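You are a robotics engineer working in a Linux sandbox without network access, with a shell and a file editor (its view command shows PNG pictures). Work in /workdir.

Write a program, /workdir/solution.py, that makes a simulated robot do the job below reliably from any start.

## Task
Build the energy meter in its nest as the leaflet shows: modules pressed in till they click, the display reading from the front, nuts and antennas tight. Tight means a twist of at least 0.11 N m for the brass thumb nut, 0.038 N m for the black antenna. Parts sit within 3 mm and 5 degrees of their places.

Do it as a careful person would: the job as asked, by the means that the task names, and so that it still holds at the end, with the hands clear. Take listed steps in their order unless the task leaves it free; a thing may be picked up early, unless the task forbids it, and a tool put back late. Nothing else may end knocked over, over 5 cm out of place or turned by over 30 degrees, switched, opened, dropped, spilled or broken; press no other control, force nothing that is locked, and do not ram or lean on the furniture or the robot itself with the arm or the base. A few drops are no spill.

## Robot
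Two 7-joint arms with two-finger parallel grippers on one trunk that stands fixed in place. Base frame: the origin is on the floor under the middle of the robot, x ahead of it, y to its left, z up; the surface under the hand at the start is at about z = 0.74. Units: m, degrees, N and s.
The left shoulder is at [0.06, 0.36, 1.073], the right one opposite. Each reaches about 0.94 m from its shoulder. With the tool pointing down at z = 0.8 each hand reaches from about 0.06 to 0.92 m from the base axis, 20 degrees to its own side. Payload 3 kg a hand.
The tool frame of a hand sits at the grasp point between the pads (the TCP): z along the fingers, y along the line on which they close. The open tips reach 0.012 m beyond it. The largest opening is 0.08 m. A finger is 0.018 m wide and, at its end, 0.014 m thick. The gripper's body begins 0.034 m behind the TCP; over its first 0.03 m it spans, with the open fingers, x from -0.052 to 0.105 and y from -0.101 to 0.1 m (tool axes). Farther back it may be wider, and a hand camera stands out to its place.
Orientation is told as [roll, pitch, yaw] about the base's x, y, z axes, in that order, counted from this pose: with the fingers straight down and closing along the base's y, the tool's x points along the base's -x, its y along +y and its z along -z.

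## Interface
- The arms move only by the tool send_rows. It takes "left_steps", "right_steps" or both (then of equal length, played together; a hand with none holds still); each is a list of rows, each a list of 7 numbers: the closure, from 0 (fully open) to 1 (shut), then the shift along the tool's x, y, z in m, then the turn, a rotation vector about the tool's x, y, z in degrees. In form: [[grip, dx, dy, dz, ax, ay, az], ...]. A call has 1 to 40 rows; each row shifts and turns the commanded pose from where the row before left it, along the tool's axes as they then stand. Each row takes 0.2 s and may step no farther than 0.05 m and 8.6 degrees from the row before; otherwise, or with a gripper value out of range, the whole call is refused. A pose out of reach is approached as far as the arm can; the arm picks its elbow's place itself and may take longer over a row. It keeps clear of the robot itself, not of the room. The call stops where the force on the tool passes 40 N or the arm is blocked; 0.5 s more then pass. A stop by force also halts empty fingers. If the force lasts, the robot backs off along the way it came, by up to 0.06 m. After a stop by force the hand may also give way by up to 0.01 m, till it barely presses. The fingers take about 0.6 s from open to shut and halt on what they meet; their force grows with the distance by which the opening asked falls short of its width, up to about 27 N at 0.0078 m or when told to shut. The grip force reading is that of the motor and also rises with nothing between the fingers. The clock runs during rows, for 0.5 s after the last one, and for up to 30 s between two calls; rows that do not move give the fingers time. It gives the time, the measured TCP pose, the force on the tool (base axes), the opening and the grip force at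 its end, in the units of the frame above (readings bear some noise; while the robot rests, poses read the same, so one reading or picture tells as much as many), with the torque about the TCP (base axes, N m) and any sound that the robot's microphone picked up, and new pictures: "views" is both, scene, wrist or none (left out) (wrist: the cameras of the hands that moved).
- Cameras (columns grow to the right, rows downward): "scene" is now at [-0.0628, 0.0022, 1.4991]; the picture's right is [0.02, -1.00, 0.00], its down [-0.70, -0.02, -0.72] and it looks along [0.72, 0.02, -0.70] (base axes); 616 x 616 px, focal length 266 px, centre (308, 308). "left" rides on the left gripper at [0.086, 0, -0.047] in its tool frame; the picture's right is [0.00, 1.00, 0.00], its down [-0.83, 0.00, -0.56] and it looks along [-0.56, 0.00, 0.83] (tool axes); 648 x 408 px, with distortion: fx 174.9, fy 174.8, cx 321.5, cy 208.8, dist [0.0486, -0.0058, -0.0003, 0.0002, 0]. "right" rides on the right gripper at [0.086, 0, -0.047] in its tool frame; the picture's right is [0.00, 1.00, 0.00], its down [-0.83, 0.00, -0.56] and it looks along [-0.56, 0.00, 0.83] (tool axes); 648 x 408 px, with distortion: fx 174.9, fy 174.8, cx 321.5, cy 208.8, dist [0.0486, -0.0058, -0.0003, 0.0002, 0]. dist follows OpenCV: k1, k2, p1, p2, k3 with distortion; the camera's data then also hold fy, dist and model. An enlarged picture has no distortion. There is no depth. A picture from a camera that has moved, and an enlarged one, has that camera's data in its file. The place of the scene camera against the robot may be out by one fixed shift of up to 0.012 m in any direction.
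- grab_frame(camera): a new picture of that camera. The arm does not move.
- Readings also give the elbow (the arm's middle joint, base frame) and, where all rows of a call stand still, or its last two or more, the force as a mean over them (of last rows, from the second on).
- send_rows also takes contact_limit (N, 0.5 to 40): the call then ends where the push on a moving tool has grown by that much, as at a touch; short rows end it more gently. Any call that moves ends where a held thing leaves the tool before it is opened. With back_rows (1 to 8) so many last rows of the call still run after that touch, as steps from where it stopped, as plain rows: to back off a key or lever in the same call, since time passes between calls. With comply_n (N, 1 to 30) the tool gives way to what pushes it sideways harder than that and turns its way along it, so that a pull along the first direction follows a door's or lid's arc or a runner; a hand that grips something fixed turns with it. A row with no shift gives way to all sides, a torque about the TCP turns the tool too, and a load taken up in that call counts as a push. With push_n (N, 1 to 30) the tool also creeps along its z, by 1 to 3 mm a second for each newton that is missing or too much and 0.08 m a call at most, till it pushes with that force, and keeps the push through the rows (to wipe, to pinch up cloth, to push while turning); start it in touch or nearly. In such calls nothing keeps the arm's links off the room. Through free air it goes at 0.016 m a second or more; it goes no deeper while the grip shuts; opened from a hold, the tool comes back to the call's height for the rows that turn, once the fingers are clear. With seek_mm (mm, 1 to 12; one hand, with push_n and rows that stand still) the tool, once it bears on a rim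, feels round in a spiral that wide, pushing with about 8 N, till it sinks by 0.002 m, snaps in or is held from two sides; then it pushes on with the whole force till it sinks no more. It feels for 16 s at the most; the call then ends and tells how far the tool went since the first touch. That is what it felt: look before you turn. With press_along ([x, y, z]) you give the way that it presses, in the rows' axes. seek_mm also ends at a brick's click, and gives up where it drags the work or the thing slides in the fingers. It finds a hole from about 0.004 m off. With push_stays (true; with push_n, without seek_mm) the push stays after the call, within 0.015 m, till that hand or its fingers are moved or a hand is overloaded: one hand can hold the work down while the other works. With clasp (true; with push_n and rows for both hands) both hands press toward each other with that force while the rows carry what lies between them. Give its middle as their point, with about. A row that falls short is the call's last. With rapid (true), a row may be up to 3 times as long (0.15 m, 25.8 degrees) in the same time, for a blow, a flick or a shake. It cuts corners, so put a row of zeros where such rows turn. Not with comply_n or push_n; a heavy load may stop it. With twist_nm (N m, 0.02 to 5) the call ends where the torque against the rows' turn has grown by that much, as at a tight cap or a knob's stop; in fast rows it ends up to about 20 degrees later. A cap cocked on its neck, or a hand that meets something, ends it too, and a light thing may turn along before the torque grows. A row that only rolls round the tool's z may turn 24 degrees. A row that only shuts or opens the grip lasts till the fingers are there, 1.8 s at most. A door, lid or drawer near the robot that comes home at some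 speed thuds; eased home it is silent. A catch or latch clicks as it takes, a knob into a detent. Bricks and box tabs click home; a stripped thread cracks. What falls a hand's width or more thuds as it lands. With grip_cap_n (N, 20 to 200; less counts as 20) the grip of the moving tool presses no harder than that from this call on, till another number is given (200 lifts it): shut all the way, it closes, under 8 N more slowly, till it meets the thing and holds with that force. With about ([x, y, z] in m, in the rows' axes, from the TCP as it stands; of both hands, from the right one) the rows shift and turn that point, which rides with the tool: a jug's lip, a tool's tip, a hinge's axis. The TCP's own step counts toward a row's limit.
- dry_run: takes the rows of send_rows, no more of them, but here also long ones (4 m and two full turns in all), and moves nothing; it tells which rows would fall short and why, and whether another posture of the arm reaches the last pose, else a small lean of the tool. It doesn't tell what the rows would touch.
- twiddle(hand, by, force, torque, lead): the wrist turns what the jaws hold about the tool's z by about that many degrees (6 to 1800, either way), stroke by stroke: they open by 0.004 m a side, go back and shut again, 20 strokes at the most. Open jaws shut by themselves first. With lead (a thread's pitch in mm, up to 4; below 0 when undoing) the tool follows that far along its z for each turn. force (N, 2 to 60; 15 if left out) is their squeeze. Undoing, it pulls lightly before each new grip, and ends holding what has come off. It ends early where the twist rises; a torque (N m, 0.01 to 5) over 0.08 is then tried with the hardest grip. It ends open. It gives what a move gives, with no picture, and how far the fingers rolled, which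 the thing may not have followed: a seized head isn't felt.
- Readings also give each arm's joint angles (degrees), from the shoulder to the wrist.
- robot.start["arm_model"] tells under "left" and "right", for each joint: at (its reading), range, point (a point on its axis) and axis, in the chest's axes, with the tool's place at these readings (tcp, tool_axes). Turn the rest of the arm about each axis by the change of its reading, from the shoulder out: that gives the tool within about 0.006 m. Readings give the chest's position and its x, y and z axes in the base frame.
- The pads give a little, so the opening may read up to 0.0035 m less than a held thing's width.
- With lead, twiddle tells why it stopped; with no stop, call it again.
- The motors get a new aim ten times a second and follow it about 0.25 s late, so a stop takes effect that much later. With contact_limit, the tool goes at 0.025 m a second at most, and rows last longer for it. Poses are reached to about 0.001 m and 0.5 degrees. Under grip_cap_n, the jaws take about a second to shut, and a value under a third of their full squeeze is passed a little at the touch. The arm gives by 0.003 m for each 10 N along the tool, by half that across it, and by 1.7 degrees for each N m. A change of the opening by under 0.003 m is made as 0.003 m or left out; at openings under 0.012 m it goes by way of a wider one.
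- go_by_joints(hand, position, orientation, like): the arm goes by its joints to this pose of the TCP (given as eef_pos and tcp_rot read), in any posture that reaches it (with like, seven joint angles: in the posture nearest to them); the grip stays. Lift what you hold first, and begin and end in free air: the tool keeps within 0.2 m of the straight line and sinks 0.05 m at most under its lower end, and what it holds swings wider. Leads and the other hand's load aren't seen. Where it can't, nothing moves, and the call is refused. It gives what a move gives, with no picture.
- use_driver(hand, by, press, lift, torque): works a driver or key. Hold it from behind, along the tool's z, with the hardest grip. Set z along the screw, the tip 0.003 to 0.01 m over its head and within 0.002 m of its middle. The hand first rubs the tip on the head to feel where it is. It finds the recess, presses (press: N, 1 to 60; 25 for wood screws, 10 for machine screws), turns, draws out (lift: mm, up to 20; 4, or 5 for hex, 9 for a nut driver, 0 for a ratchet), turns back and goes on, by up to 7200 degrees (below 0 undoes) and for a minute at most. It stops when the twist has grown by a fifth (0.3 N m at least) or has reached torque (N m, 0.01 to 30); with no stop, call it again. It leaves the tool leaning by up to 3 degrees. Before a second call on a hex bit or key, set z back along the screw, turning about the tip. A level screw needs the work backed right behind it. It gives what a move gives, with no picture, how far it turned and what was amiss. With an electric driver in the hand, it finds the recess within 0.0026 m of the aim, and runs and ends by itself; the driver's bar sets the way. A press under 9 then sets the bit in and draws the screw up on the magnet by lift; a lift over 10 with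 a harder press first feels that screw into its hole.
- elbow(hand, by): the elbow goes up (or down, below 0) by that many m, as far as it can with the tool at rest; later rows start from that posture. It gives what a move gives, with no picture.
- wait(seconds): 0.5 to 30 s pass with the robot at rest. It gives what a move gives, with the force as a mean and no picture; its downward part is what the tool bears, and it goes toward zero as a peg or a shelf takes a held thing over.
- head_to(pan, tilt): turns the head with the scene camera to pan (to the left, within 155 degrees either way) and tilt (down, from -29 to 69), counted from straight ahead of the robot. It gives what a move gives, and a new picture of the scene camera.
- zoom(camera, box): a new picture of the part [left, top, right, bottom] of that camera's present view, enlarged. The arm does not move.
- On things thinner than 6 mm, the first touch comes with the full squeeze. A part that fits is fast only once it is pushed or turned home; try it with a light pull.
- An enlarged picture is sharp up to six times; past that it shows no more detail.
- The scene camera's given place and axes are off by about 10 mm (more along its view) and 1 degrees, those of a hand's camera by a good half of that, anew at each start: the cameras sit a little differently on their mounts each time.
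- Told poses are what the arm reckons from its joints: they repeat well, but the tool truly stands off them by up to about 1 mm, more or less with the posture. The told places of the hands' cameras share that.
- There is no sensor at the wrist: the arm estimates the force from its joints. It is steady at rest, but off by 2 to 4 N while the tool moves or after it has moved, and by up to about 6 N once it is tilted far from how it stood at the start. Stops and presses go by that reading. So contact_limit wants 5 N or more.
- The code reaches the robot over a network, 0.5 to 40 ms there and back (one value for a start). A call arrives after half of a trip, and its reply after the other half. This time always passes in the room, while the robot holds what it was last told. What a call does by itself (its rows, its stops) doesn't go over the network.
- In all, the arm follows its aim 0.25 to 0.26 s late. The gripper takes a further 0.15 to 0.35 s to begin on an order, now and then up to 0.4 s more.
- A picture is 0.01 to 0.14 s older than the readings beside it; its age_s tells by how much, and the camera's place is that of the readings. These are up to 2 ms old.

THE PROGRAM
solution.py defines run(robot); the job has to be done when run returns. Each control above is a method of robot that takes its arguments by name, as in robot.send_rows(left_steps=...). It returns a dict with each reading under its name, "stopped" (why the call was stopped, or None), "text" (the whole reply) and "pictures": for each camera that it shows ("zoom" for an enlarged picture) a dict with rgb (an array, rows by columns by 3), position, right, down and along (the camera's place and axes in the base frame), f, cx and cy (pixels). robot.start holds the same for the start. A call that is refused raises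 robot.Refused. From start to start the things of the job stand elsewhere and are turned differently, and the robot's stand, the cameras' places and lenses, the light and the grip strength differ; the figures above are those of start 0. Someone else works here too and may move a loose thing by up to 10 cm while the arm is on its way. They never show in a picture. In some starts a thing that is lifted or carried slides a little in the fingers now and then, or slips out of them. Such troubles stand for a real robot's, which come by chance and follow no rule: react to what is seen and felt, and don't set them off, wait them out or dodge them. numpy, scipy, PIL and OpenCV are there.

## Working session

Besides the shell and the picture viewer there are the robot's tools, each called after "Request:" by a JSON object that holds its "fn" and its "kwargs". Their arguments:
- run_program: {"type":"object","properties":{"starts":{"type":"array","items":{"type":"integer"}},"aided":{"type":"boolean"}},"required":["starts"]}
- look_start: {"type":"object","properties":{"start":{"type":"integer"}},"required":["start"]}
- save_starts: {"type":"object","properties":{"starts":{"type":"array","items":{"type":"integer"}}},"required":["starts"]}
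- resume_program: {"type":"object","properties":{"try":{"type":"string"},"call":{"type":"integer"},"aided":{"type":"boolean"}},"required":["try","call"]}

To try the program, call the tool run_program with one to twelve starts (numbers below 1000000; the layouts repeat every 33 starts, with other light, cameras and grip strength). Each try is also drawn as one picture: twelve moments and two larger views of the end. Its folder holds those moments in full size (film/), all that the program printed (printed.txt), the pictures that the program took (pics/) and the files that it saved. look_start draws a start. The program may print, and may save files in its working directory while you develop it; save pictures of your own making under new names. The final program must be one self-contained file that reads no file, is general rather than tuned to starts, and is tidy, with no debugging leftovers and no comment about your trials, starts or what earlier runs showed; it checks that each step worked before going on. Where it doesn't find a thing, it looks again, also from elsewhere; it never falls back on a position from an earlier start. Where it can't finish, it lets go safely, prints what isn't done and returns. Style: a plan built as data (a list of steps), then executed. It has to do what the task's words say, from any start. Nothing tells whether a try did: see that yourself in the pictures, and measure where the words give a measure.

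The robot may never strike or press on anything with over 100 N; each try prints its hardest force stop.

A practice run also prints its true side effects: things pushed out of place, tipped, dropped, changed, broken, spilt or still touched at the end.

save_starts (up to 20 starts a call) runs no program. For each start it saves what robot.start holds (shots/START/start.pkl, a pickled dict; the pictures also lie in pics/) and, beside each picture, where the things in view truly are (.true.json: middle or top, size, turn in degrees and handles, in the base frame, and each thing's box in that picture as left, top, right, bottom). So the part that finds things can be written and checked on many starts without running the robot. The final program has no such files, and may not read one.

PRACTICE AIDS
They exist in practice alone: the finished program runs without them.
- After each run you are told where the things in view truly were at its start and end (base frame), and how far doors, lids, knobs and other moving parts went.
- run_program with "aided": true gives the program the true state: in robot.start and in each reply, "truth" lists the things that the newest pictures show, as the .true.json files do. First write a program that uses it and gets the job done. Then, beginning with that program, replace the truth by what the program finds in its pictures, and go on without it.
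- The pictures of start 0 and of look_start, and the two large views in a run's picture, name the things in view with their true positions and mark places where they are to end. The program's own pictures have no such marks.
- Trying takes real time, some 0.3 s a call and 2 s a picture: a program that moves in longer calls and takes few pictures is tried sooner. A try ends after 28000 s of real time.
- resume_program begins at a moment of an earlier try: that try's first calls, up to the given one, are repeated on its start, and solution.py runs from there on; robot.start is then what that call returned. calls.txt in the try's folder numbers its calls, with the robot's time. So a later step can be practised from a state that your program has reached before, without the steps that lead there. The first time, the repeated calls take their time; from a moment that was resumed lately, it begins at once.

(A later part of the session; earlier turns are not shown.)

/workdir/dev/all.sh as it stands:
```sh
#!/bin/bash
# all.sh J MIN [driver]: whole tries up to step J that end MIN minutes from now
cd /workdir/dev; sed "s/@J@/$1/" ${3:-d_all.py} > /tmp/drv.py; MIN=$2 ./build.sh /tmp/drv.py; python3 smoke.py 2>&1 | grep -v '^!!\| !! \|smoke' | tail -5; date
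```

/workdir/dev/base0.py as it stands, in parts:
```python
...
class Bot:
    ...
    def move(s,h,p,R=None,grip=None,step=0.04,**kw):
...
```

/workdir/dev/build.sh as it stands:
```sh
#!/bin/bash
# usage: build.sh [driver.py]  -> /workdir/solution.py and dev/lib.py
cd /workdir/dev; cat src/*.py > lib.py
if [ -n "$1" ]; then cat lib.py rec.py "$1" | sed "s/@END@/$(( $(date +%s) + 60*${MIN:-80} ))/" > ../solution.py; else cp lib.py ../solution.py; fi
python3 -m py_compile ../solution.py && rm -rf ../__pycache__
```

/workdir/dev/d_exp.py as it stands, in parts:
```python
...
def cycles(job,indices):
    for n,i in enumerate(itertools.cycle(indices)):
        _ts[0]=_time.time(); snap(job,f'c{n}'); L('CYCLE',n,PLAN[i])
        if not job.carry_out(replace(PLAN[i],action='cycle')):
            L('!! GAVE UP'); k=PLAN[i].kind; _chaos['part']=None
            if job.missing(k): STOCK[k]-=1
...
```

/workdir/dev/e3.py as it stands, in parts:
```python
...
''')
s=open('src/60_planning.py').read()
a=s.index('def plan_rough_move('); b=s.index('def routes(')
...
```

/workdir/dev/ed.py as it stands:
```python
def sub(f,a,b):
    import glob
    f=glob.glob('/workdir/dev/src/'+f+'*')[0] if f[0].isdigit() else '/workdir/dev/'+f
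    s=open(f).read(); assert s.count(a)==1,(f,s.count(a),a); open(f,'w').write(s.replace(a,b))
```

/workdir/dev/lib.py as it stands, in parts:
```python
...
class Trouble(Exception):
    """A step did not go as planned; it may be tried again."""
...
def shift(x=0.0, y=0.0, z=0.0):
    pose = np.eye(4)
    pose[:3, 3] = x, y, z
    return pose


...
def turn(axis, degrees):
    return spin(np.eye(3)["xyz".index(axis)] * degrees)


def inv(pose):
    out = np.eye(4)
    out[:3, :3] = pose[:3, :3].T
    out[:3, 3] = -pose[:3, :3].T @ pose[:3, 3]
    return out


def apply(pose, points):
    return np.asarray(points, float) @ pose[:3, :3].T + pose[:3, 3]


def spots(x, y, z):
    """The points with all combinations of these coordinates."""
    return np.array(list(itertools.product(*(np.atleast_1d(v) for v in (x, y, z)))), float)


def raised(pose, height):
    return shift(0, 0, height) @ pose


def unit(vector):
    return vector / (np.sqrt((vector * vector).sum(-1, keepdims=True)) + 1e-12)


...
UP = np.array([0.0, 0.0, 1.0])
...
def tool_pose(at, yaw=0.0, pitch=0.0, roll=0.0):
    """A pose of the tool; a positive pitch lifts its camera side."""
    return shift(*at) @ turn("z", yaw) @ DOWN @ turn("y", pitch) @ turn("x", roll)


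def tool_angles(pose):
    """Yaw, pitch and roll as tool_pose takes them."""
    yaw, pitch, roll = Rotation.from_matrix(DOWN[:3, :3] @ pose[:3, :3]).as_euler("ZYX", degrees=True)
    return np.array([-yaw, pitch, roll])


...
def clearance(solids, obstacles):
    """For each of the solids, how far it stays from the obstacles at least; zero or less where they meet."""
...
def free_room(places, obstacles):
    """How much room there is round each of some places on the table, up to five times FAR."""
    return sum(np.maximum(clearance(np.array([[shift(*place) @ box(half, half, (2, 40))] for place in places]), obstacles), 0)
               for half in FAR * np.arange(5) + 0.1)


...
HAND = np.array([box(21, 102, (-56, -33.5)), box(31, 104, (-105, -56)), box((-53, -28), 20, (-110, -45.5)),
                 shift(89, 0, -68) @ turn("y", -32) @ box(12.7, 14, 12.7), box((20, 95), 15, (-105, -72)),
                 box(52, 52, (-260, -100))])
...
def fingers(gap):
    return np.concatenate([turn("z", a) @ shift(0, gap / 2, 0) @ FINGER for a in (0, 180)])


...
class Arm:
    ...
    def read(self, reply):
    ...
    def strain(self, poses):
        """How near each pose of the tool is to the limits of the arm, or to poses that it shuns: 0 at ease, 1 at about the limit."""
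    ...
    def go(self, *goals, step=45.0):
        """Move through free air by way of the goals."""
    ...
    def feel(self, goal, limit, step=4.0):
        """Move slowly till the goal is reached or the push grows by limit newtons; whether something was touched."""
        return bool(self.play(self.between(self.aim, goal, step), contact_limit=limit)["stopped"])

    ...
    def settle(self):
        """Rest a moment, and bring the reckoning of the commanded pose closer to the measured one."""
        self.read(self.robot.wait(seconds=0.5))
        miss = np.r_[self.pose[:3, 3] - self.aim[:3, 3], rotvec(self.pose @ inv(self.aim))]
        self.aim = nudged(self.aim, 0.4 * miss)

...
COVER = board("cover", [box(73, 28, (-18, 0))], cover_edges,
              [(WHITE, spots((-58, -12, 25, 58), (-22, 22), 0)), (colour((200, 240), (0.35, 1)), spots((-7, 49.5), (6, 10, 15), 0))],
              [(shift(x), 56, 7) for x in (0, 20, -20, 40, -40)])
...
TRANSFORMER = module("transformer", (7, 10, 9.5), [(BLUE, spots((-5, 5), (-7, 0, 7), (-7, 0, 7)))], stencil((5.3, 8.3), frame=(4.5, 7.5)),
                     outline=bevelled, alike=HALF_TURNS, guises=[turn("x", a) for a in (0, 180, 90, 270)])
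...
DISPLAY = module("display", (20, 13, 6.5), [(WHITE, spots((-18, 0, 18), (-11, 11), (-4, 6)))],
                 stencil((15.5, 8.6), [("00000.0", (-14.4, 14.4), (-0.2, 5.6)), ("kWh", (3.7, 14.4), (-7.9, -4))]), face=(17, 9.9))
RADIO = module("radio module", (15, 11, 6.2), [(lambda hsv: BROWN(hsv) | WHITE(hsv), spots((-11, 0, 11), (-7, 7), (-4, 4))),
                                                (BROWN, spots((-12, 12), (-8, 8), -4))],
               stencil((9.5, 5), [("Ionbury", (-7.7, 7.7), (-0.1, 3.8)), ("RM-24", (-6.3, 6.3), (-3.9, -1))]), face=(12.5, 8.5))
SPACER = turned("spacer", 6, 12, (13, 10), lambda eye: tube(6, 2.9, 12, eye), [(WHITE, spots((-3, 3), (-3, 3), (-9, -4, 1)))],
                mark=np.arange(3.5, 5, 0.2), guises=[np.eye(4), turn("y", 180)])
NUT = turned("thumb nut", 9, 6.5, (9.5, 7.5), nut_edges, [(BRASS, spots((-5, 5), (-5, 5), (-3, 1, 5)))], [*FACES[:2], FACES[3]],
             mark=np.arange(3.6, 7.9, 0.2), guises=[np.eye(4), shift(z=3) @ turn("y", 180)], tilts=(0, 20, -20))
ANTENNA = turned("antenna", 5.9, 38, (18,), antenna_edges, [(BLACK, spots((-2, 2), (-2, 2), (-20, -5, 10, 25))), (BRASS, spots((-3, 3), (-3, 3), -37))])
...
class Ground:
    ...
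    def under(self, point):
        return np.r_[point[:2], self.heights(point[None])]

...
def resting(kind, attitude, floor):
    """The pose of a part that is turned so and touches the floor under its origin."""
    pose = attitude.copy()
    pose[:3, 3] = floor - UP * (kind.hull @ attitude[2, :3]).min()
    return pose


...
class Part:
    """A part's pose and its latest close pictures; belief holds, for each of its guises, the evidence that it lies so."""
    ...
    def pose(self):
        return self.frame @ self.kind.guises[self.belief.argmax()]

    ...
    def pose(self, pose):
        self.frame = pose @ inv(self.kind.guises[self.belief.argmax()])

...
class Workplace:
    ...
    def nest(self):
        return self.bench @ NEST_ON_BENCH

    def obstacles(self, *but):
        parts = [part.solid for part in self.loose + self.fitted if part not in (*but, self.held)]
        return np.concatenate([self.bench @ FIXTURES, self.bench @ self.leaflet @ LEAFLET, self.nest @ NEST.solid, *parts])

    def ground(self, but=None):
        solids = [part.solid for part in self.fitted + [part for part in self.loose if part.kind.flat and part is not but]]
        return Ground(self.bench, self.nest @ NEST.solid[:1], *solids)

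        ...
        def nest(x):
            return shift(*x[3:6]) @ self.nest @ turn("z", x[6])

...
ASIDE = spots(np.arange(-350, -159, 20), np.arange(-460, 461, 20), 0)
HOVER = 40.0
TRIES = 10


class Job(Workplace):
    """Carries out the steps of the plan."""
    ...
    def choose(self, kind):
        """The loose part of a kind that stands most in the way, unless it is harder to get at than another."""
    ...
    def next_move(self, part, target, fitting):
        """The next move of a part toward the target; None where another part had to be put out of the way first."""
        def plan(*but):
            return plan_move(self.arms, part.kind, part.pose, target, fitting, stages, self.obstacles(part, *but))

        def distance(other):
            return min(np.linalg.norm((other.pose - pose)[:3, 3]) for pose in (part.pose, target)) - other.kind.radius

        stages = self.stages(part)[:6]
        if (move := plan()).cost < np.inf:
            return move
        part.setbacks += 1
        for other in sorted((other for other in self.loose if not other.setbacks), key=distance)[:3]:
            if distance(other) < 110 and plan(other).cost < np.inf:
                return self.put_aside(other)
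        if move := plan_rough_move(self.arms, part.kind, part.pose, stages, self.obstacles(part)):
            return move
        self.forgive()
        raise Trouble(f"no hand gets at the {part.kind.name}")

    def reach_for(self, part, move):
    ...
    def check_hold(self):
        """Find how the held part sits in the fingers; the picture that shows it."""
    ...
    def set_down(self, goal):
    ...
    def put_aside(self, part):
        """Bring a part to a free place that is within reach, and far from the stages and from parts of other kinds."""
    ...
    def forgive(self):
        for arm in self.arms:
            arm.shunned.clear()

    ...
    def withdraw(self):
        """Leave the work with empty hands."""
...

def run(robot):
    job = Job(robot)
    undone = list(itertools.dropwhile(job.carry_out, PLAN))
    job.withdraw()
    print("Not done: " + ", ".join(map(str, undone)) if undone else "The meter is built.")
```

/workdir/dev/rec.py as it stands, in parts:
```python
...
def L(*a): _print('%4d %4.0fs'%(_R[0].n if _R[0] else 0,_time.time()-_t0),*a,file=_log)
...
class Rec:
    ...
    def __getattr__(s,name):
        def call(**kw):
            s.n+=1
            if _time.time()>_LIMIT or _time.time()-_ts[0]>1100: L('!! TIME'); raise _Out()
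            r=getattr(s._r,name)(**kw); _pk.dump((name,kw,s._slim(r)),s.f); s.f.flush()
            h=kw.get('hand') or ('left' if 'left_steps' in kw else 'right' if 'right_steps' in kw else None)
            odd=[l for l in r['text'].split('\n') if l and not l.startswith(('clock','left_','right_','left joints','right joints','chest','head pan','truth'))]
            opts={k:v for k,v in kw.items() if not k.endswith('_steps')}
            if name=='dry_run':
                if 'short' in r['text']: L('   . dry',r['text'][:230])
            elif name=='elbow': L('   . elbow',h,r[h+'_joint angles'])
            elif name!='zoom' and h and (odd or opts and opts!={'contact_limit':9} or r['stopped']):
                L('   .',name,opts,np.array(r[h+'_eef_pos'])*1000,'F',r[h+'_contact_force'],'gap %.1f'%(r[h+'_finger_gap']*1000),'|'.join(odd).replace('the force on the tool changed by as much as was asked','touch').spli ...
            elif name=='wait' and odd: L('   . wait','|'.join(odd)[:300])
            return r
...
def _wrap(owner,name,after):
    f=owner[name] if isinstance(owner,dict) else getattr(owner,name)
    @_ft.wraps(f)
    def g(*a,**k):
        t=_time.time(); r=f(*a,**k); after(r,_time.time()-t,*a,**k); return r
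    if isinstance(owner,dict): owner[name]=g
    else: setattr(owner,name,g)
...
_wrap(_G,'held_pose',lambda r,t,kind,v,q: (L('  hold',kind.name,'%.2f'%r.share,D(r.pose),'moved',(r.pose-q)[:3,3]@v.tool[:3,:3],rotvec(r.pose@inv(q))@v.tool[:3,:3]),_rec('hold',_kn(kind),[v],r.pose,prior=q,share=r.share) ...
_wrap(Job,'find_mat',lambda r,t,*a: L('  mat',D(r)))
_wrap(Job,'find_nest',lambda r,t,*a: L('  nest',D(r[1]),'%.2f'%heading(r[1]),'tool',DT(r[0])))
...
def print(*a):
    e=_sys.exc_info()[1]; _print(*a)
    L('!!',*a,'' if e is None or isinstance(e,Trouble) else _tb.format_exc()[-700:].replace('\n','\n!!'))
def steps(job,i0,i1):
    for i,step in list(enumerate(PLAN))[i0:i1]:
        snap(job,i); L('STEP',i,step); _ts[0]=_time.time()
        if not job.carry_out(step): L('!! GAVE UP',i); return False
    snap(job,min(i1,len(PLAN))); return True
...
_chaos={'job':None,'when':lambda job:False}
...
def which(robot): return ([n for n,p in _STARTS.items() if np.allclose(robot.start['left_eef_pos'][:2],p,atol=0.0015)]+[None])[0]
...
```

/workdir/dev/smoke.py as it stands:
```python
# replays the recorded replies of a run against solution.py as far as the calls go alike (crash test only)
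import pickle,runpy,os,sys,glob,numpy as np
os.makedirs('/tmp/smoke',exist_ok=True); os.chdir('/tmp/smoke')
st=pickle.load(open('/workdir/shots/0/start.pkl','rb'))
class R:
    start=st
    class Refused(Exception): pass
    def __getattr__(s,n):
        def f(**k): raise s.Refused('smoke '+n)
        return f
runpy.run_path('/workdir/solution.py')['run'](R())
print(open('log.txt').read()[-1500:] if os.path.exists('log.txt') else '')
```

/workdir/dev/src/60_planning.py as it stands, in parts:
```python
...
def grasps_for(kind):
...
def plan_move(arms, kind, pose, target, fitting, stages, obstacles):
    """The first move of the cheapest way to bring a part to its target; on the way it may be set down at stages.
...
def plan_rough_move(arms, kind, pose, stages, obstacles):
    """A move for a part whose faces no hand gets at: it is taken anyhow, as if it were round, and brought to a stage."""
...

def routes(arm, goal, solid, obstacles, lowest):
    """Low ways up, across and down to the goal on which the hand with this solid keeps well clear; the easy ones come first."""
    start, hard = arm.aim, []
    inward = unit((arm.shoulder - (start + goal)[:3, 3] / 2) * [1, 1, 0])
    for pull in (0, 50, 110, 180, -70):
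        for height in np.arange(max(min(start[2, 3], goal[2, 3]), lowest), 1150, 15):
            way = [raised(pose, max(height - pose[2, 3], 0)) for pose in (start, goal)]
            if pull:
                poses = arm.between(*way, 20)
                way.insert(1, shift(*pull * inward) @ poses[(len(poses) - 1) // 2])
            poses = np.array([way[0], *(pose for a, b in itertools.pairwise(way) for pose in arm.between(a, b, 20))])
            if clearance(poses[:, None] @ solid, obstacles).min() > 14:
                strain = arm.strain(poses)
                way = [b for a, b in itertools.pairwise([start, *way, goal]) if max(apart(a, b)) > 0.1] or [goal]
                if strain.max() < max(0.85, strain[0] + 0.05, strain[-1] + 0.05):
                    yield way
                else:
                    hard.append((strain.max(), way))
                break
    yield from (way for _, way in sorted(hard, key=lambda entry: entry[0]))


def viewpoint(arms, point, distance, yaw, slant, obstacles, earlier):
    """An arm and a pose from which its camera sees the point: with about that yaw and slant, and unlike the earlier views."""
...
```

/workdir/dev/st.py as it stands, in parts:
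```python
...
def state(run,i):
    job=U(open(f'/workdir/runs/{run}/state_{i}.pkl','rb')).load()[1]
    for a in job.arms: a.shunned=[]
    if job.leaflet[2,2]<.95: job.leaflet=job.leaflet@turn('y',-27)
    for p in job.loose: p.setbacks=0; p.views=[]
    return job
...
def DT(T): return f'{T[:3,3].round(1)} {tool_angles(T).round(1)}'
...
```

```bash
cd /workdir/dev; python3 - <<'E'
from ed import sub
sub('60','''def routes(''','''def plan_stroke(arm, grasp, solid, floor, stroke, obstacles):
    """The pose of a tool that holds an antenna with its foot behind a solid, from which it can make the stroke."""
    tools = np.array([tool_pose(floor + 4 * UP - behind * unit(stroke), yaw, pitch, roll) @ inv(grasp) @ shift(0, 0, 38) @ grasp
                      for behind, (yaw, pitch, roll) in itertools.product(
                          range(14, 40, 3), spots(np.arange(-180, 180, 15), np.arange(-50, 51, 10), np.arange(-30, 31, 10)))])
    return tools


def routes(''')
s=open('src/60_planning.py').read()
a=s.index('def plan_stroke('); b=s.index('def routes(')
s=s[:a]+'''def plan_stroke(arm, grasp, solid, floor, stroke, obstacles):
    """The tool's pose at which the foot of the antenna that it holds is behind a solid, ready for a stroke that draws it along."""
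    rod, foot = inv(grasp) @ ANTENNA.solid, apply(inv(grasp), (0, 0, -38))
    leans = [tool_pose(floor + 6 * UP, *angles) @ shift(*-foot) for angles in spots(range(-180, 180, 15), range(-50, 51, 10), range(-30, 31, 10))]
    tools = np.concatenate([shift(*-behind * unit(stroke)) @ leans for behind in range(14, 42, 3)])
    tools = tools[arm.strain(tools) < 0.95]
    gaps = clearance(tools[:, None] @ rod, solid)
    tools = tools[(gaps > 2) & (gaps < 6)]
    room = np.min([clearance(shift(*share * stroke) @ tools[:, None] @ np.concatenate([HAND, fingers(12), rod]), obstacles[2:])
                   for share in (0, 0.5, 1)], axis=0)
    if room.max(initial=0) < 4:
        raise Trouble("the antenna does not get behind the part")
    return tools[np.argmin(arm.strain(tools) + 2 * tools[:, 2, 2] + 9 * np.exp(-room / 4))]


'''+s[b:]
open('src/60_planning.py','w').write(s)
sub('80','''        stages = self.stages(part)[:6]
        if (move := plan()).cost < np.inf:
            return move
        part.setbacks += 1
        for other in sorted((other for other in self.loose if not other.setbacks), key=distance)[:3]:
            if distance(other) < 110 and plan(other).cost < np.inf:
                return self.put_aside(other)
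        if move := plan_rough_move(self.arms, part.kind, part.pose, stages, self.obstacles(part)):
            return move
        self.forgive()
        raise Trouble(f"no hand gets at the {part.kind.name}")
''','''        def good(move):
            return move and move.cost < np.inf and not (far and move.arm.strain(part.pose @ move.grasp[None])[0] > 1)

        stages = self.stages(part)[:6]
        far = apply(inv(self.bench), part.pose[:3, 3])[0] > NEAR_ENOUGH + 25 and not part.kind.flat and part.kind is not ANTENNA
        if good(move := plan()):
            return move
        part.setbacks += 1
        for other in sorted((other for other in self.loose if not other.setbacks), key=distance)[:3]:
            if distance(other) < 110 and good(plan(other)):
                return self.put_aside(other)
        if good(move := plan_rough_move(self.arms, part.kind, part.pose, stages, self.obstacles(part))):
            return move
        self.forgive()
        if far:
            self.rake(part)
        raise Trouble(f"no hand gets at the {part.kind.name} where it was")

    def rake(self, part):
        """Draw a part that lies out of reach nearer, with the foot of an antenna."""
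        floor, rod = self.ground().under(part.pose[:3, 3]), self.choose(ANTENNA)
        length = min(apply(inv(self.bench), floor)[0] - NEAR_ENOUGH, 70) + 4
        strokes = np.array([-length * (self.bench @ turn("z", a))[:3, 0] for a in (0, 10, -10, 20, -20, 30, -30)])
        stroke = strokes[free_room(floor + strokes, self.obstacles(part)[2:]).argmax()]
        self.fetch(rod, shift(*floor + (-220, 0, 110)), True)
        arm = self.move.arm
        arm.settle()
        self.check_hold()
        start = plan_stroke(arm, self.move.grasp, part.solid, floor, stroke, self.obstacles(part))
        self.travel(arm, raised(start, 30))
        arm.feel(start, 8)
        arm.feel(shift(*stroke) @ arm.aim, 8)
        arm.go(raised(arm.aim, 30), step=10)
        self.loose.remove(part)
        self.last_seen[part.kind] = floor + stroke
        self.set_down(rod.pose)
''')
sub('80','''HOVER = 40.0
TRIES = 10
''','''NEAR_ENOUGH = 156.0  # along the bench's x: a small part that lies here is just clear of the mat
HOVER = 40.0
TRIES = 14
''')
sub('rec.py','''_wrap(Job,'find_mat',''','''_wrap(_G,'plan_stroke',lambda r,t,arm,g,s,floor,stroke,ob: L('  STROKE',arm.name,DT(r),floor,stroke))
_wrap(_G,'plan_rough_move',lambda m,t,*a: L('  rough',*([m.arm.name,DT(a[2]@m.grasp),'cost %.1f'%m.cost] if m else [])))
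_wrap(Job,'find_mat',''')
E
./build.sh; cat > t_rk.py <<'E'
from st import *
import sys,time
rng=np.random.default_rng(int(sys.argv[1]))
for run,leaf,at in (('023_start12',(175.3,0.2,0),(243,-306,7)),('023_start13',(150.9,39.3,.6),(243,-217,7)),('023_start10',(175.7,-4.9,1.2),(259,-300,7)))[int(sys.argv[1])::2]:
    job=state(run,3); job.leaflet=shift(*leaf[:2],0)@turn('z',leaf[2]); keep=[p for p in job.loose if p.kind in (NUT,ANTENNA,DISPLAY,RADIO,COVER,SPACER)]
    print(run)
    for at in [at]+[(x,rng.uniform(-345,leaf[1]-235),0) for x in (160,170,180,190,200,215,230,260)]:
        k=TRANSFORMER; p=Part(k,resting(k,turn('z',rng.uniform(0,360))@turn('y',90),apply(job.bench,(*at[:2],0)))); job.loose=keep+[p]
        def fetch(rod,target,f):
            m=plan_move(job.arms,ANTENNA,rod.pose,target,True,job.stages(rod)[:6],job.obstacles(rod)); print('   fetch',m.arm.name,m.last,'%.1f'%m.cost,end='')
            m.arm=job.arms[1]; m.grasp=grasps_for(ANTENNA).poses[0]; job.move=m; job.held=rod
        class Done(Exception): pass
        def travel(arm,goal):
            s=raised(goal,-30); print(' stroke',DT(s),'strain %.2f'%arm.strain(s[None])[0],'room %.1f'%clearance((s@HAND)[None],job.obstacles(p))[0],'routes',len(list(routes(arm,goal,np.concatenate([HAND,fingers(12),inv(job.move.grasp)@ANTENNA.solid]),job.obstacles(),0)))); raise Done
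        job.fetch=fetch; job.travel=travel; job.check_hold=lambda:0; job.arms[1].settle=lambda:0; job.put_aside=lambda o:print('   aside',o.kind.name); job.held=None
        print('  ',np.round(at[:2]),end='')
        try:
            print(' view',[DT(viewpoint(job.arms[::-1],p.pose[:3,3],146,0,28,job.obstacles(p),())[1])],end='')
            m=job.next_move(p,job.nest@shift(-22,0,15.9),True)
            if m: print('   rough' if m.rough else '   ok',tool_angles(p.pose@m.grasp).round(),'cost %.1f strain %.2f'%(m.cost,m.arm.strain((p.pose@m.grasp)[None])[0]))
        except Done: pass
        except Trouble as e: print('   !!',e)
E
export OMP_NUM_THREADS=1; ./p t_rk.py 0 >/tmp/a 2>&1 & ./p t_rk.py 1 > /tmp/b 2>&1; wait; cat /tmp/a /tmp/b
```

```text
023_start12
   [ 243 -306] view ['[ 847.1 -283.1  822.9] [160.  15.   0.]']   fetch right True 1.4 stroke [ 929.6 -320.   805.4] [-75. -10. -30.] strain 0.82 room 18.3 routes 5
   [ 160. -275.] view ['[ 866.1 -284.8  843.2] [ -0. -15.   0.]']   ok [157.  24.  -0.] cost 5.6 strain 0.35
   [ 170. -315.] view ['[ 875.4 -334.4  868.6] [-40. -30.   0.]']   ok [114.  24.   0.] cost 6.3 strain 0.97
   [ 180. -340.] view ['[ 881.6 -362.8  868.6] [-60. -30.   0.]']   rough [-77. -12.  -8.] cost 2.9 strain 0.84
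   [ 190. -343.] view ['[ 891.6 -365.5  868.6] [-60. -30.   0.]']   fetch right True 1.4 stroke [ 879.8 -340.4  798.2] [90. 30. 30.] strain 0.06 room 21.0 routes 5
   [ 200. -255.] view ['[ 908.  -260.5  868.6] [ 20. -30.  -0.]']   ok [-168.   24.    0.] cost 5.5 strain 0.50
   [ 215. -244.] view ['[ 896.6 -259.2  842.9] [ 20. -30.  -0.]']   fetch right True 1.4 stroke [ 901.7 -255.8  805.4] [ 45. -30.  10.] strain 0.46 room 25.9 routes 5
   [ 230. -278.] view ['[ 911.5 -293.   842.9] [ 20. -30.  -0.]']   fetch right True 1.4 stroke [ 916.8 -278.3  806.3] [-90.   0. -30.] strain 0.63 room 23.2 routes 5
   [ 260. -265.] view ['[ 858.3 -274.7  822.9] [-180.   15.    0.]']   fetch right True 1.4   !! the antenna does not get behind the part
023_start10
   [ 259 -300] view ['[ 916.7 -255.9  868.3] [ 20. -30.  -0.]']   fetch right True 1.2 stroke [ 898.5 -251.8  806. ] [75.  0. 30.] strain 0.42 room 16.5 routes 5
   [ 160. -288.] view ['[ 806.6 -248.6  819. ] [-0.  0.  0.]']   rough [-180.    0.   -8.] cost 2.1 strain 0.22
   [ 170. -314.] view ['[ 856.9 -258.6  860.5] [ 20. -15.   0.]']   ok [-97.  12.  -0.] cost 5.3 strain 0.10
   [ 180. -301.] view ['[ 835.8 -261.2  842.9] [ -0. -15.   0.]']   ok [-113.   12.    0.] cost 5.5 strain 0.84
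   [ 190. -342.] view ['[ 841.3 -315.   868.3] [-60. -30.   0.]']   rough [105.  24.   0.] cost 2.1 strain 0.54
   [ 200. -332.] view ['[ 855.2 -301.7  868.3] [-40. -30.   0.]']   rough [-75. -12.   0.] cost 2.0 strain 0.84
   [ 215. -275.] view ['[ 870.3 -226.   868.3] [ 40. -30.   0.]']   ok [ 50. -12.  -0.] cost 5.5 strain 0.81
   [ 230. -277.] view ['[ 885.3 -228.5  868.3] [ 40. -30.   0.]']   rough [-120.   24.   -0.] cost 2.7 strain 0.84
   [ 260. -280.] view ['[ 891.3 -245.8  842.6] [ 20. -30.  -0.]']   fetch right True 1.2 stroke [ 897.8 -240.3  806. ] [-75.   0. -30.] strain 0.60 room 20.4 routes 5
023_start13
   [ 243 -217] view ['[ 911.9 -299.2  810.2] [ 40. -30.   0.]']   fetch right True 1.3 stroke [ 929.5 -288.6  802.1] [ 60. -30.  20.] strain 0.88 room 18.1 routes 5
   [ 160. -269.] view ['[ 866.7 -328.8  842.6] [ -0. -15.   0.]']   ok [-170.   12.    0.] cost 5.4 strain 0.45
   [ 170. -203.] view ['[ 848.6 -263.3  816.9] [ -0. -15.   0.]']   ok [  1. -24.  -0.] cost 5.8 strain 0.65
   [ 180. -323.] view ['[ 886.1 -392.8  868.1] [-40. -30.   0.]']   rough [120.  24.   0.] cost 2.3 strain 0.83
   [ 190. -203.] view ['[ 874.5 -272.5  842.3] [ 40. -30.   0.]']   ok [ 29. -24.   0.] cost 5.6 strain 0.41
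   [ 200. -298.] view ['[ 909.4 -358.6  868.1] [ -0. -30.   0.]']   rough [-45. -24.  -0.] cost 2.8 strain 0.96
   [ 215. -282.] view ['[ 923.6 -337.1  868.1] [ 20. -30.  -0.]']   rough [ -0. -24.  -0.] cost 2.7 strain 0.78
   [ 230. -221.] view ['[ 898.9 -303.7  810.2] [ 40. -30.   0.]']   fetch right True 1.3 stroke [ 916.5 -293.1  802.1] [ 60. -30.  20.] strain 0.57 room 22.4 routes 5
   [ 260. -284.] view ['[ 858.9 -344.1  822.3] [-180.   15.    0.]']   fetch right True 1.3   !! the antenna does not get behind the part
```

```bash
cd /workdir/dev; python3 - <<'E'
from ed import sub
sub('60','range(-30, 31, 10))]','range(-40, 41, 10))]')
sub('60','tools = tools[arm.strain(tools) < 0.95]','tools = tools[arm.strain(tools) < 1.05]')
sub('60','np.argmin(arm.strain(tools) + 2 * tools[:, 2, 2]','np.argmin(arm.strain(tools) ** 2 + 2 * tools[:, 2, 2]')
sub('rec.py','_ts[0]>1100','_ts[0]>1800')
s=open('d_exp.py').read()
s=s[:s.index('def run(robot)')]+'''def run(robot):
    job=Job(Rec(robot)); n=which(robot); _chaos['job']=job; _rnd.seed(n+100); t=_time.time()
    def limited(indices):
        global _LIMIT
        _LIMIT=min(_LIMIT,t+55*60); cycles(job,indices)
    try:
        if n==0: steps(job,0,3); limited([16,19])
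        elif n==2: steps(job,0,4); limited([8,8,11,11,5,5,7,7,4,4])
        elif n==19:
            _chaos['when']=lambda job:_rnd.random()<(0.0 if job.held.kind.flat else 0.15)
            L('RESULT',steps(job,0,22))
        else: L('RESULT',steps(job,0,22))
        job.withdraw()
    except _Out: pass
'''
open('d_exp.py','w').write(s)
E
export OMP_NUM_THREADS=1; ./build.sh; ./p t_rk.py 1 | tail -3; python3 -m pyflakes lib.py 2>&1 | head; ./all.sh 22 105 d_exp.py
```

```text
   [ 215. -282.] view ['[ 923.6 -337.1  868.1] [ 20. -30.  -0.]']   rough [ -0. -24.  -0.] cost 2.7 strain 0.78
   [ 230. -221.] view ['[ 898.9 -303.7  810.2] [ 40. -30.   0.]']   fetch right True 1.3 stroke [ 916.5 -293.1  802.1] [ 60. -30.  20.] strain 0.57 room 22.4 routes 5
   [ 260. -284.] view ['[ 858.9 -344.1  822.3] [-180.   15.    0.]']   fetch right True 1.3 stroke [ 934.2 -319.4  798.8] [75.  0. 40.] strain 0.85 room 11.7 routes 5
python3.13: No module named pyflakes
Still running in the background as job /tmp/bash_jobs.1000/46f532e8610e (pid 8347).
```

```bash
kill -- -$(cat /tmp/bash_jobs.1000/46f532e8610e/pid) 2>/dev/null; cd /workdir/dev; cat d_exp.py; cat all.sh; cat build.sh; ps aux | grep python | head
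```

```text
def _pictures(job,part,tag):
    place=part.pose[:3,3]
    for yaw,slant,dist in ((0,28,130+part.kind.radius),(90,10,125),(180,52,130),(-90,70,130)):
        try:
            arm=job.visit(job.handiest(place),place,dist,yaw,slant,part); v=job.close_up(arm,part); _rec(tag,_kn(part.kind),[v],part.pose,share=slant/100)
        except Trouble as e: L('  no view',e)
def _pose_it(job,step):
    part=_chaos['part']; floor=job.stages(part)[0]
    job.fetch(part,resting(part.kind,_chaos['attitude'],floor),False); job.set_down(job.move.goal)
    _pictures(job,part,_chaos['tag']); truths(job,part.kind.name.split()[-1])
def _cycle(job,step):
    part=job.choose(step.kind) if not job.missing(step.kind) else None
    if part is None:
        before=list(job.loose); job.choose(step.kind); part=[p for p in job.loose if p not in before]
        if not part: raise Trouble('the dropped part was not found')
        part=part[0]; L('  FOUND',D(part.pose)); _chaos['part']=part
    elif _chaos.get('part') in job.loose: part=_chaos['part']
    _chaos['part']=part
    job.fetch(part,job.nest@shift(*step.at),True); job.check_hold(); L('  GOT',step)
    _chaos['when']=lambda job:True
    try: job.travel(job.move.arm,raised(job.move.goal@job.move.grasp,step.entry+6))
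    except Trouble as e: L('  dropped',e)
    _chaos['when']=lambda job:False
    job.recover(); truths(job,part.kind.name.split()[-1])
Job.pose_it=_pose_it; Job.cycle=_cycle
def posed(job,kind,attitude,tag,part=None):
    _ts[0]=_time.time(); _chaos.update(part=part or job.choose(kind),attitude=attitude,tag=tag); L('EXP',tag); job.carry_out(Step('pose_it',kind)); return _chaos['part']
def cycles(job,indices):
    for n,i in enumerate(itertools.cycle(indices)):
        _ts[0]=_time.time(); snap(job,f'c{n}'); L('CYCLE',n,PLAN[i])
        if not job.carry_out(replace(PLAN[i],action='cycle')):
            L('!! GAVE UP'); k=PLAN[i].kind; _chaos['part']=None
            if job.missing(k): STOCK[k]-=1
def run(robot):
    job=Job(Rec(robot)); n=which(robot); _chaos['job']=job; _rnd.seed(n+100); t=_time.time()
    def limited(indices):
        global _LIMIT
        _LIMIT=min(_LIMIT,t+55*60); cycles(job,indices)
    try:
        if n==0: steps(job,0,3); limited([16,19])
        elif n==2: steps(job,0,4); limited([8,8,11,11,5,5,7,7,4,4])
        elif n==19:
            _chaos['when']=lambda job:_rnd.random()<(0.0 if job.held.kind.flat else 0.15)
            L('RESULT',steps(job,0,22))
        else: L('RESULT',steps(job,0,22))
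        job.withdraw()
    except _Out: pass
#!/bin/bash
# all.sh J MIN [driver]: whole tries up to step J that end MIN minutes from now
cd /workdir/dev; sed "s/@J@/$1/" ${3:-d_all.py} > /tmp/drv.py; MIN=$2 ./build.sh /tmp/drv.py; python3 smoke.py 2>&1 | grep -v '^!!\| !! \|smoke' | tail -5; date
#!/bin/bash
# usage: build.sh [driver.py]  -> /workdir/solution.py and dev/lib.py
cd /workdir/dev; cat src/*.py > lib.py
if [ -n "$1" ]; then cat lib.py rec.py "$1" | sed "s/@END@/$(( $(date +%s) + 60*${MIN:-80} ))/" > ../solution.py; else cp lib.py ../solution.py; fi
python3 -m py_compile ../solution.py && rm -rf ../__pycache__
agent     8368 99.7  0.0      0     0 ?        Z    23:38   9:54 [python3.13] <defunct>
agent     8398  0.0  0.0   4320  2676 ?        S    23:48   0:00 grep python
```

```bash
cd /workdir/dev; cat rec.py | head -120; cat smoke.py
```

```text
# ---- dev recorder
import pickle as _pk, sys as _sys, time as _time, traceback as _tb, os as _os, functools as _ft
np.set_printoptions(precision=2,suppress=True,linewidth=200)
_log=open('log.txt','w',buffering=1); _t0=_time.time(); _R=[None]
_print=print
def L(*a): _print('%4d %4.0fs'%(_R[0].n if _R[0] else 0,_time.time()-_t0),*a,file=_log)
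def D(T): return f'{T[:3,3].round(1)} y{heading(T):.1f} t{angle(T[:3,2],UP):.1f}'
def DT(T): return f'{T[:3,3].round(1)} {tool_angles(T).round(1)}'
_LIMIT=@END@; _ts=[_time.time()]
class _Out(BaseException): pass
class Rec:
    def __init__(s,robot):
        s._r=robot; s.start=robot.start; s.Refused=robot.Refused; s.n=0; s.f=open('calls.pkl','wb'); s.k=0; _R[0]=s
        _pk.dump(('start',{},s._slim(robot.start)),s.f)
    def _slim(s,r):
        r=dict(r); r['pictures']={k:{a:b for a,b in p.items() if a!='rgb'} for k,p in (r.get('pictures') or {}).items()}; return r
    def __getattr__(s,name):
        def call(**kw):
            s.n+=1
            if _time.time()>_LIMIT or _time.time()-_ts[0]>1800: L('!! TIME'); raise _Out()
            r=getattr(s._r,name)(**kw); _pk.dump((name,kw,s._slim(r)),s.f); s.f.flush()
            h=kw.get('hand') or ('left' if 'left_steps' in kw else 'right' if 'right_steps' in kw else None)
            odd=[l for l in r['text'].split('\n') if l and not l.startswith(('clock','left_','right_','left joints','right joints','chest','head pan','truth'))]
            opts={k:v for k,v in kw.items() if not k.endswith('_steps')}
            if name=='dry_run':
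                if 'short' in r['text']: L('   . dry',r['text'][:230])
            elif name=='elbow': L('   . elbow',h,r[h+'_joint angles'])
            elif name!='zoom' and h and (odd or opts and opts!={'contact_limit':9} or r['stopped']):
                L('   .',name,opts,np.array(r[h+'_eef_pos'])*1000,'F',r[h+'_contact_force'],'gap %.1f'%(r[h+'_finger_gap']*1000),'|'.join(odd).replace('the force on the tool changed by as much as was asked','touch').split('; the commanded')[0][:500])
            elif name=='wait' and odd: L('   . wait','|'.join(odd)[:300])
            return r
        return call
def keep(name,view,**more):
    d={k:v for k,v in vars(view).items() if k in ('pose','f','centre','screen','tool')}
    d['rgb']=cv2.imencode('.jpg',np.clip(view.rgb*200,0,255).round().astype(np.uint8),[1,97,cv2.IMWRITE_JPEG_SAMPLING_FACTOR,0x111111])[1]; d['white']=200; d.update(more); _pk.dump(d,open(name+'.view','wb'))
def _nm(v):
    if not hasattr(v,'name'): v.name='v%04d'%_R[0].n; _R[0].k+=1; v.name+='' if not _os.path.exists(v.name+'.view') else '_%d'%_R[0].k; keep(v.name,v)
    return v.name
_fits=open('fits.pkl','wb')
def _rec(tag,kind,views,pose,**more):
    _pk.dump(dict(tag=tag,kind=kind,views=[_nm(v) for v in views],pose=pose,n=_R[0].n,screens=[v.screen.astype('f4') for v in views],**more),_fits); _fits.flush()
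def _wrap(owner,name,after):
    f=owner[name] if isinstance(owner,dict) else getattr(owner,name)
    @_ft.wraps(f)
    def g(*a,**k):
        t=_time.time(); r=f(*a,**k); after(r,_time.time()-t,*a,**k); return r
    if isinstance(owner,dict): owner[name]=g
    else: setattr(owner,name,g)
_G=globals(); _KINDS={k:v for k,v in _G.items() if isinstance(v,Kind)}; _KINDS['PLATED']=MARKED[TRANSFORMER]
_se=seen_edges
def seen_edges(edges):
    f=_se(edges); f.kind=([n for n,k in _KINDS.items() if k.edges is edges]+['BENCH'])[0]; return f
def _kn(kind): return [n for n,k in _KINDS.items() if k is kind][0]
def _fp(r,t,views,edges_in,prior,*a,**k):
    who=_sys._getframe(2).f_code.co_name
    if who in ('locate','refine','fitted','<genexpr>'): return
    kind=getattr(edges_in,'kind',None); ax=k.get('axes',a[2] if len(a)>2 else np.eye(4))
    L('  fit',who,kind,'%.2f'%r.share,D(r.pose),'moved',(r.pose-prior)[:3,3]@ax[:3,:3],rotvec(r.pose@inv(prior))@ax[:3,:3]); _rec(who,kind,views,r.pose,prior=prior,share=r.share)
_wrap(_G,'fit_pose',_fp)
_wrap(_G,'locate',lambda r,t,kind,view,ground,place,reach: (L('  locate',kind.name,'%.2f'%r.share,D(r.pose),'off',r.pose[:3,3]-place),_rec('locate',_kn(kind),[view],r.pose,place=place,bench=ground.bench,share=r.share)))
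_wrap(_G,'refine',lambda r,t,kind,view,pose: (L('  '+_sys._getframe(2).f_code.co_name[:8].replace('look_aga','refine'),kind.name,'%.2f'%r.share,D(r.pose),'moved',(r.pose-pose)[:3,3]),_rec('refine',_kn(kind),[view],r.pose,prior=pose,share=r.share)))
_wrap(_G,'detect',lambda r,t,kind,view,ground,*a: (L('  detect',kind.name,'%.0fs'%t,' '.join('%.2f'%f.share for f in r[:STOCK[kind]+2])),[_rec('detect',_kn(kind),[view],f.pose,bench=ground.bench,share=f.share) for f in r[:STOCK[kind]]]))
_wrap(_G,'plan_move',lambda m,t,*a: L('  plan %.0fs'%t,m.arm.name,DT(a[2]@m.grasp),'>',DT(m.goal@m.grasp),'w',m.width,'last',m.last,'cost %.1f'%m.cost))
_wrap(Part,'read_mark',lambda r,t,p,*v: p.kind.mark is not None and L('  mark',p.belief))
_wrap(_G,'triangulate',lambda r,t,kind,views,pose: (L('  TRI',kind.name,len(views),'%.2f'%r.share,D(r.pose),'moved',(r.pose-pose)[:3,3],'%.0fs'%t),_rec('tri',_kn(kind),views,r.pose,prior=pose,share=r.share)))
class _P(_pk.Pickler):
    def persistent_id(s,o): return _kn(o) if isinstance(o,Kind) else 'robot' if isinstance(o,Rec) else None
class _U(_pk.Unpickler):
    def persistent_load(s,i): return _R[0] if i=='robot' else _KINDS[i]
    def find_class(s,m,n): return _G[n] if n in ('Job','Arm','Camera','Part','Move') else super().find_class(m,n)
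def _plain(o):
    if isinstance(o,(Job,Arm,Camera,Part,Move)): return o
def snap(job,tag):
    import types
    mod=_sys.modules.setdefault(__name__,types.ModuleType(__name__))
    for n in ('Job','Arm','Camera','Part','Move'): setattr(mod,n,_G[n])
    for c in [job.head]+[a.camera for a in job.arms]: c.lens={k:v for k,v in c.lens.items() if k!='rgb'}
    for p in job.loose+job.fitted: p.views=[]
    for a in job.arms: a.reply=_R[0]._slim(a.reply)
    with open(f'state_{tag}.pkl','wb') as f: _P(f).dump((_R[0].n,job))
    L('SNAP',tag,'call',_R[0].n,'rss',__import__('resource').getrusage(0).ru_maxrss//1024,'cpu %.0f'%_time.process_time())
def unsnap(path):
    n,job=_U(open(path,'rb')).load(); _R[0].n=n
    for p in job.loose+job.fitted: p.setbacks=0; p.views=[]
    for a in job.arms: a.read(_R[0].start); a.aim=a.pose.copy(); a.shunned=[]; a.straighten()
    return job

_wrap(_G,'held_pose',lambda r,t,kind,v,q: (L('  hold',kind.name,'%.2f'%r.share,D(r.pose),'moved',(r.pose-q)[:3,3]@v.tool[:3,:3],rotvec(r.pose@inv(q))@v.tool[:3,:3]),_rec('hold',_kn(kind),[v],r.pose,prior=q,share=r.share)))
_wrap(_G,'plan_stroke',lambda r,t,arm,g,s,floor,stroke,ob: L('  STROKE',arm.name,DT(r),floor,stroke))
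_wrap(_G,'plan_rough_move',lambda m,t,*a: L('  rough',*([m.arm.name,DT(a[2]@m.grasp),'cost %.1f'%m.cost] if m else [])))
_wrap(Job,'find_mat',lambda r,t,*a: L('  mat',D(r)))
_wrap(Job,'find_nest',lambda r,t,*a: L('  nest',D(r[1]),'%.2f'%heading(r[1]),'tool',DT(r[0])))
_wrap(Job,'true_up',lambda r,t,*a: L('  trued',D(r),'%.2f'%heading(r)))
_wrap(_G,'least_squares',lambda r,t,*a,**k: L('  lsq',r.x,r.fun[3:]))
_wrap(Job,'align',lambda h,t,job,*a: (setattr(job,'home',h),L('  home',DT(h))))
_wrap(Arm,'push',lambda r,t,arm,*a,**k: L('  pushed',arm.pose[:3,3],arm.force,arm.clicked))
def print(*a):
    e=_sys.exc_info()[1]; _print(*a)
    L('!!',*a,'' if e is None or isinstance(e,Trouble) else _tb.format_exc()[-700:].replace('\n','\n!!'))
def steps(job,i0,i1):
    for i,step in list(enumerate(PLAN))[i0:i1]:
        snap(job,i); L('STEP',i,step); _ts[0]=_time.time()
        if not job.carry_out(step): L('!! GAVE UP',i); return False
    snap(job,min(i1,len(PLAN))); return True
# ---- forced drops
import random as _rnd
_chaos={'job':None,'when':lambda job:False}
_play=Arm.play
def _cplay(arm,poses,**o):
    job=_chaos['job']
    if job and job.held and arm is job.move.arm and not o and len(poses)>6 and arm.gap>3 and _chaos['when'](job):
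        k=_rnd.randint(1,min(len(poses),38)-3); rows=arm.rows(poses[:k+3]); key=arm.name+'_steps'
        for row in rows[key][-3:]: row[0]=max(0.,1-(arm.gap+24)/80)
        L('  FORCED DROP',job.held.kind.name,DT(poses[k+1])); arm.read(arm.robot.send_rows(**rows))
        if not arm.reply['stopped']: arm.read(arm.robot.send_rows(**{key:[[rows[key][-1][0]]+6*[0.]]*3}))
        arm.read(arm.robot.send_rows(**{key:[[1.]+6*[0.]]*4})); arm.aim=arm.pose.copy(); arm.reply['stopped']='forced drop'
        return arm.reply
    return _play(arm,poses,**o)
# replays the recorded replies of a run against solution.py as far as the calls go alike (crash test only)
import pickle,runpy,os,sys,glob,numpy as np
os.makedirs('/tmp/smoke',exist_ok=True); os.chdir('/tmp/smoke')
st=pickle.load(open('/workdir/shots/0/start.pkl','rb'))
class R:
    start=st
    class Refused(Exception): pass
    def __getattr__(s,n):
        def f(**k): raise s.Refused('smoke '+n)
        return f
runpy.run_path('/workdir/solution.py')['run'](R())
print(open('log.txt').read()[-1500:] if os.path.exists('log.txt') else '')
```

```bash
cd /workdir/dev; sed -i 's/python3 smoke.py/timeout 40 python3 smoke.py/' all.sh; ./all.sh 22 0; MIN=110 ./build.sh d_exp.py; ls -la ../solution.py; df -h /workdir /tmp | tail -2
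```

```text
   0    0s SNAP 0 call 0 rss 97 cpu 1
   0    0s STEP 0 take bearings

-rw-r--r-- 1 agent agent 117082 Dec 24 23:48 ../solution.py
/dev/vda        252G  4.9G   77G   6% /
/dev/vda        252G  4.9G   77G   6% /
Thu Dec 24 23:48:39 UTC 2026
```

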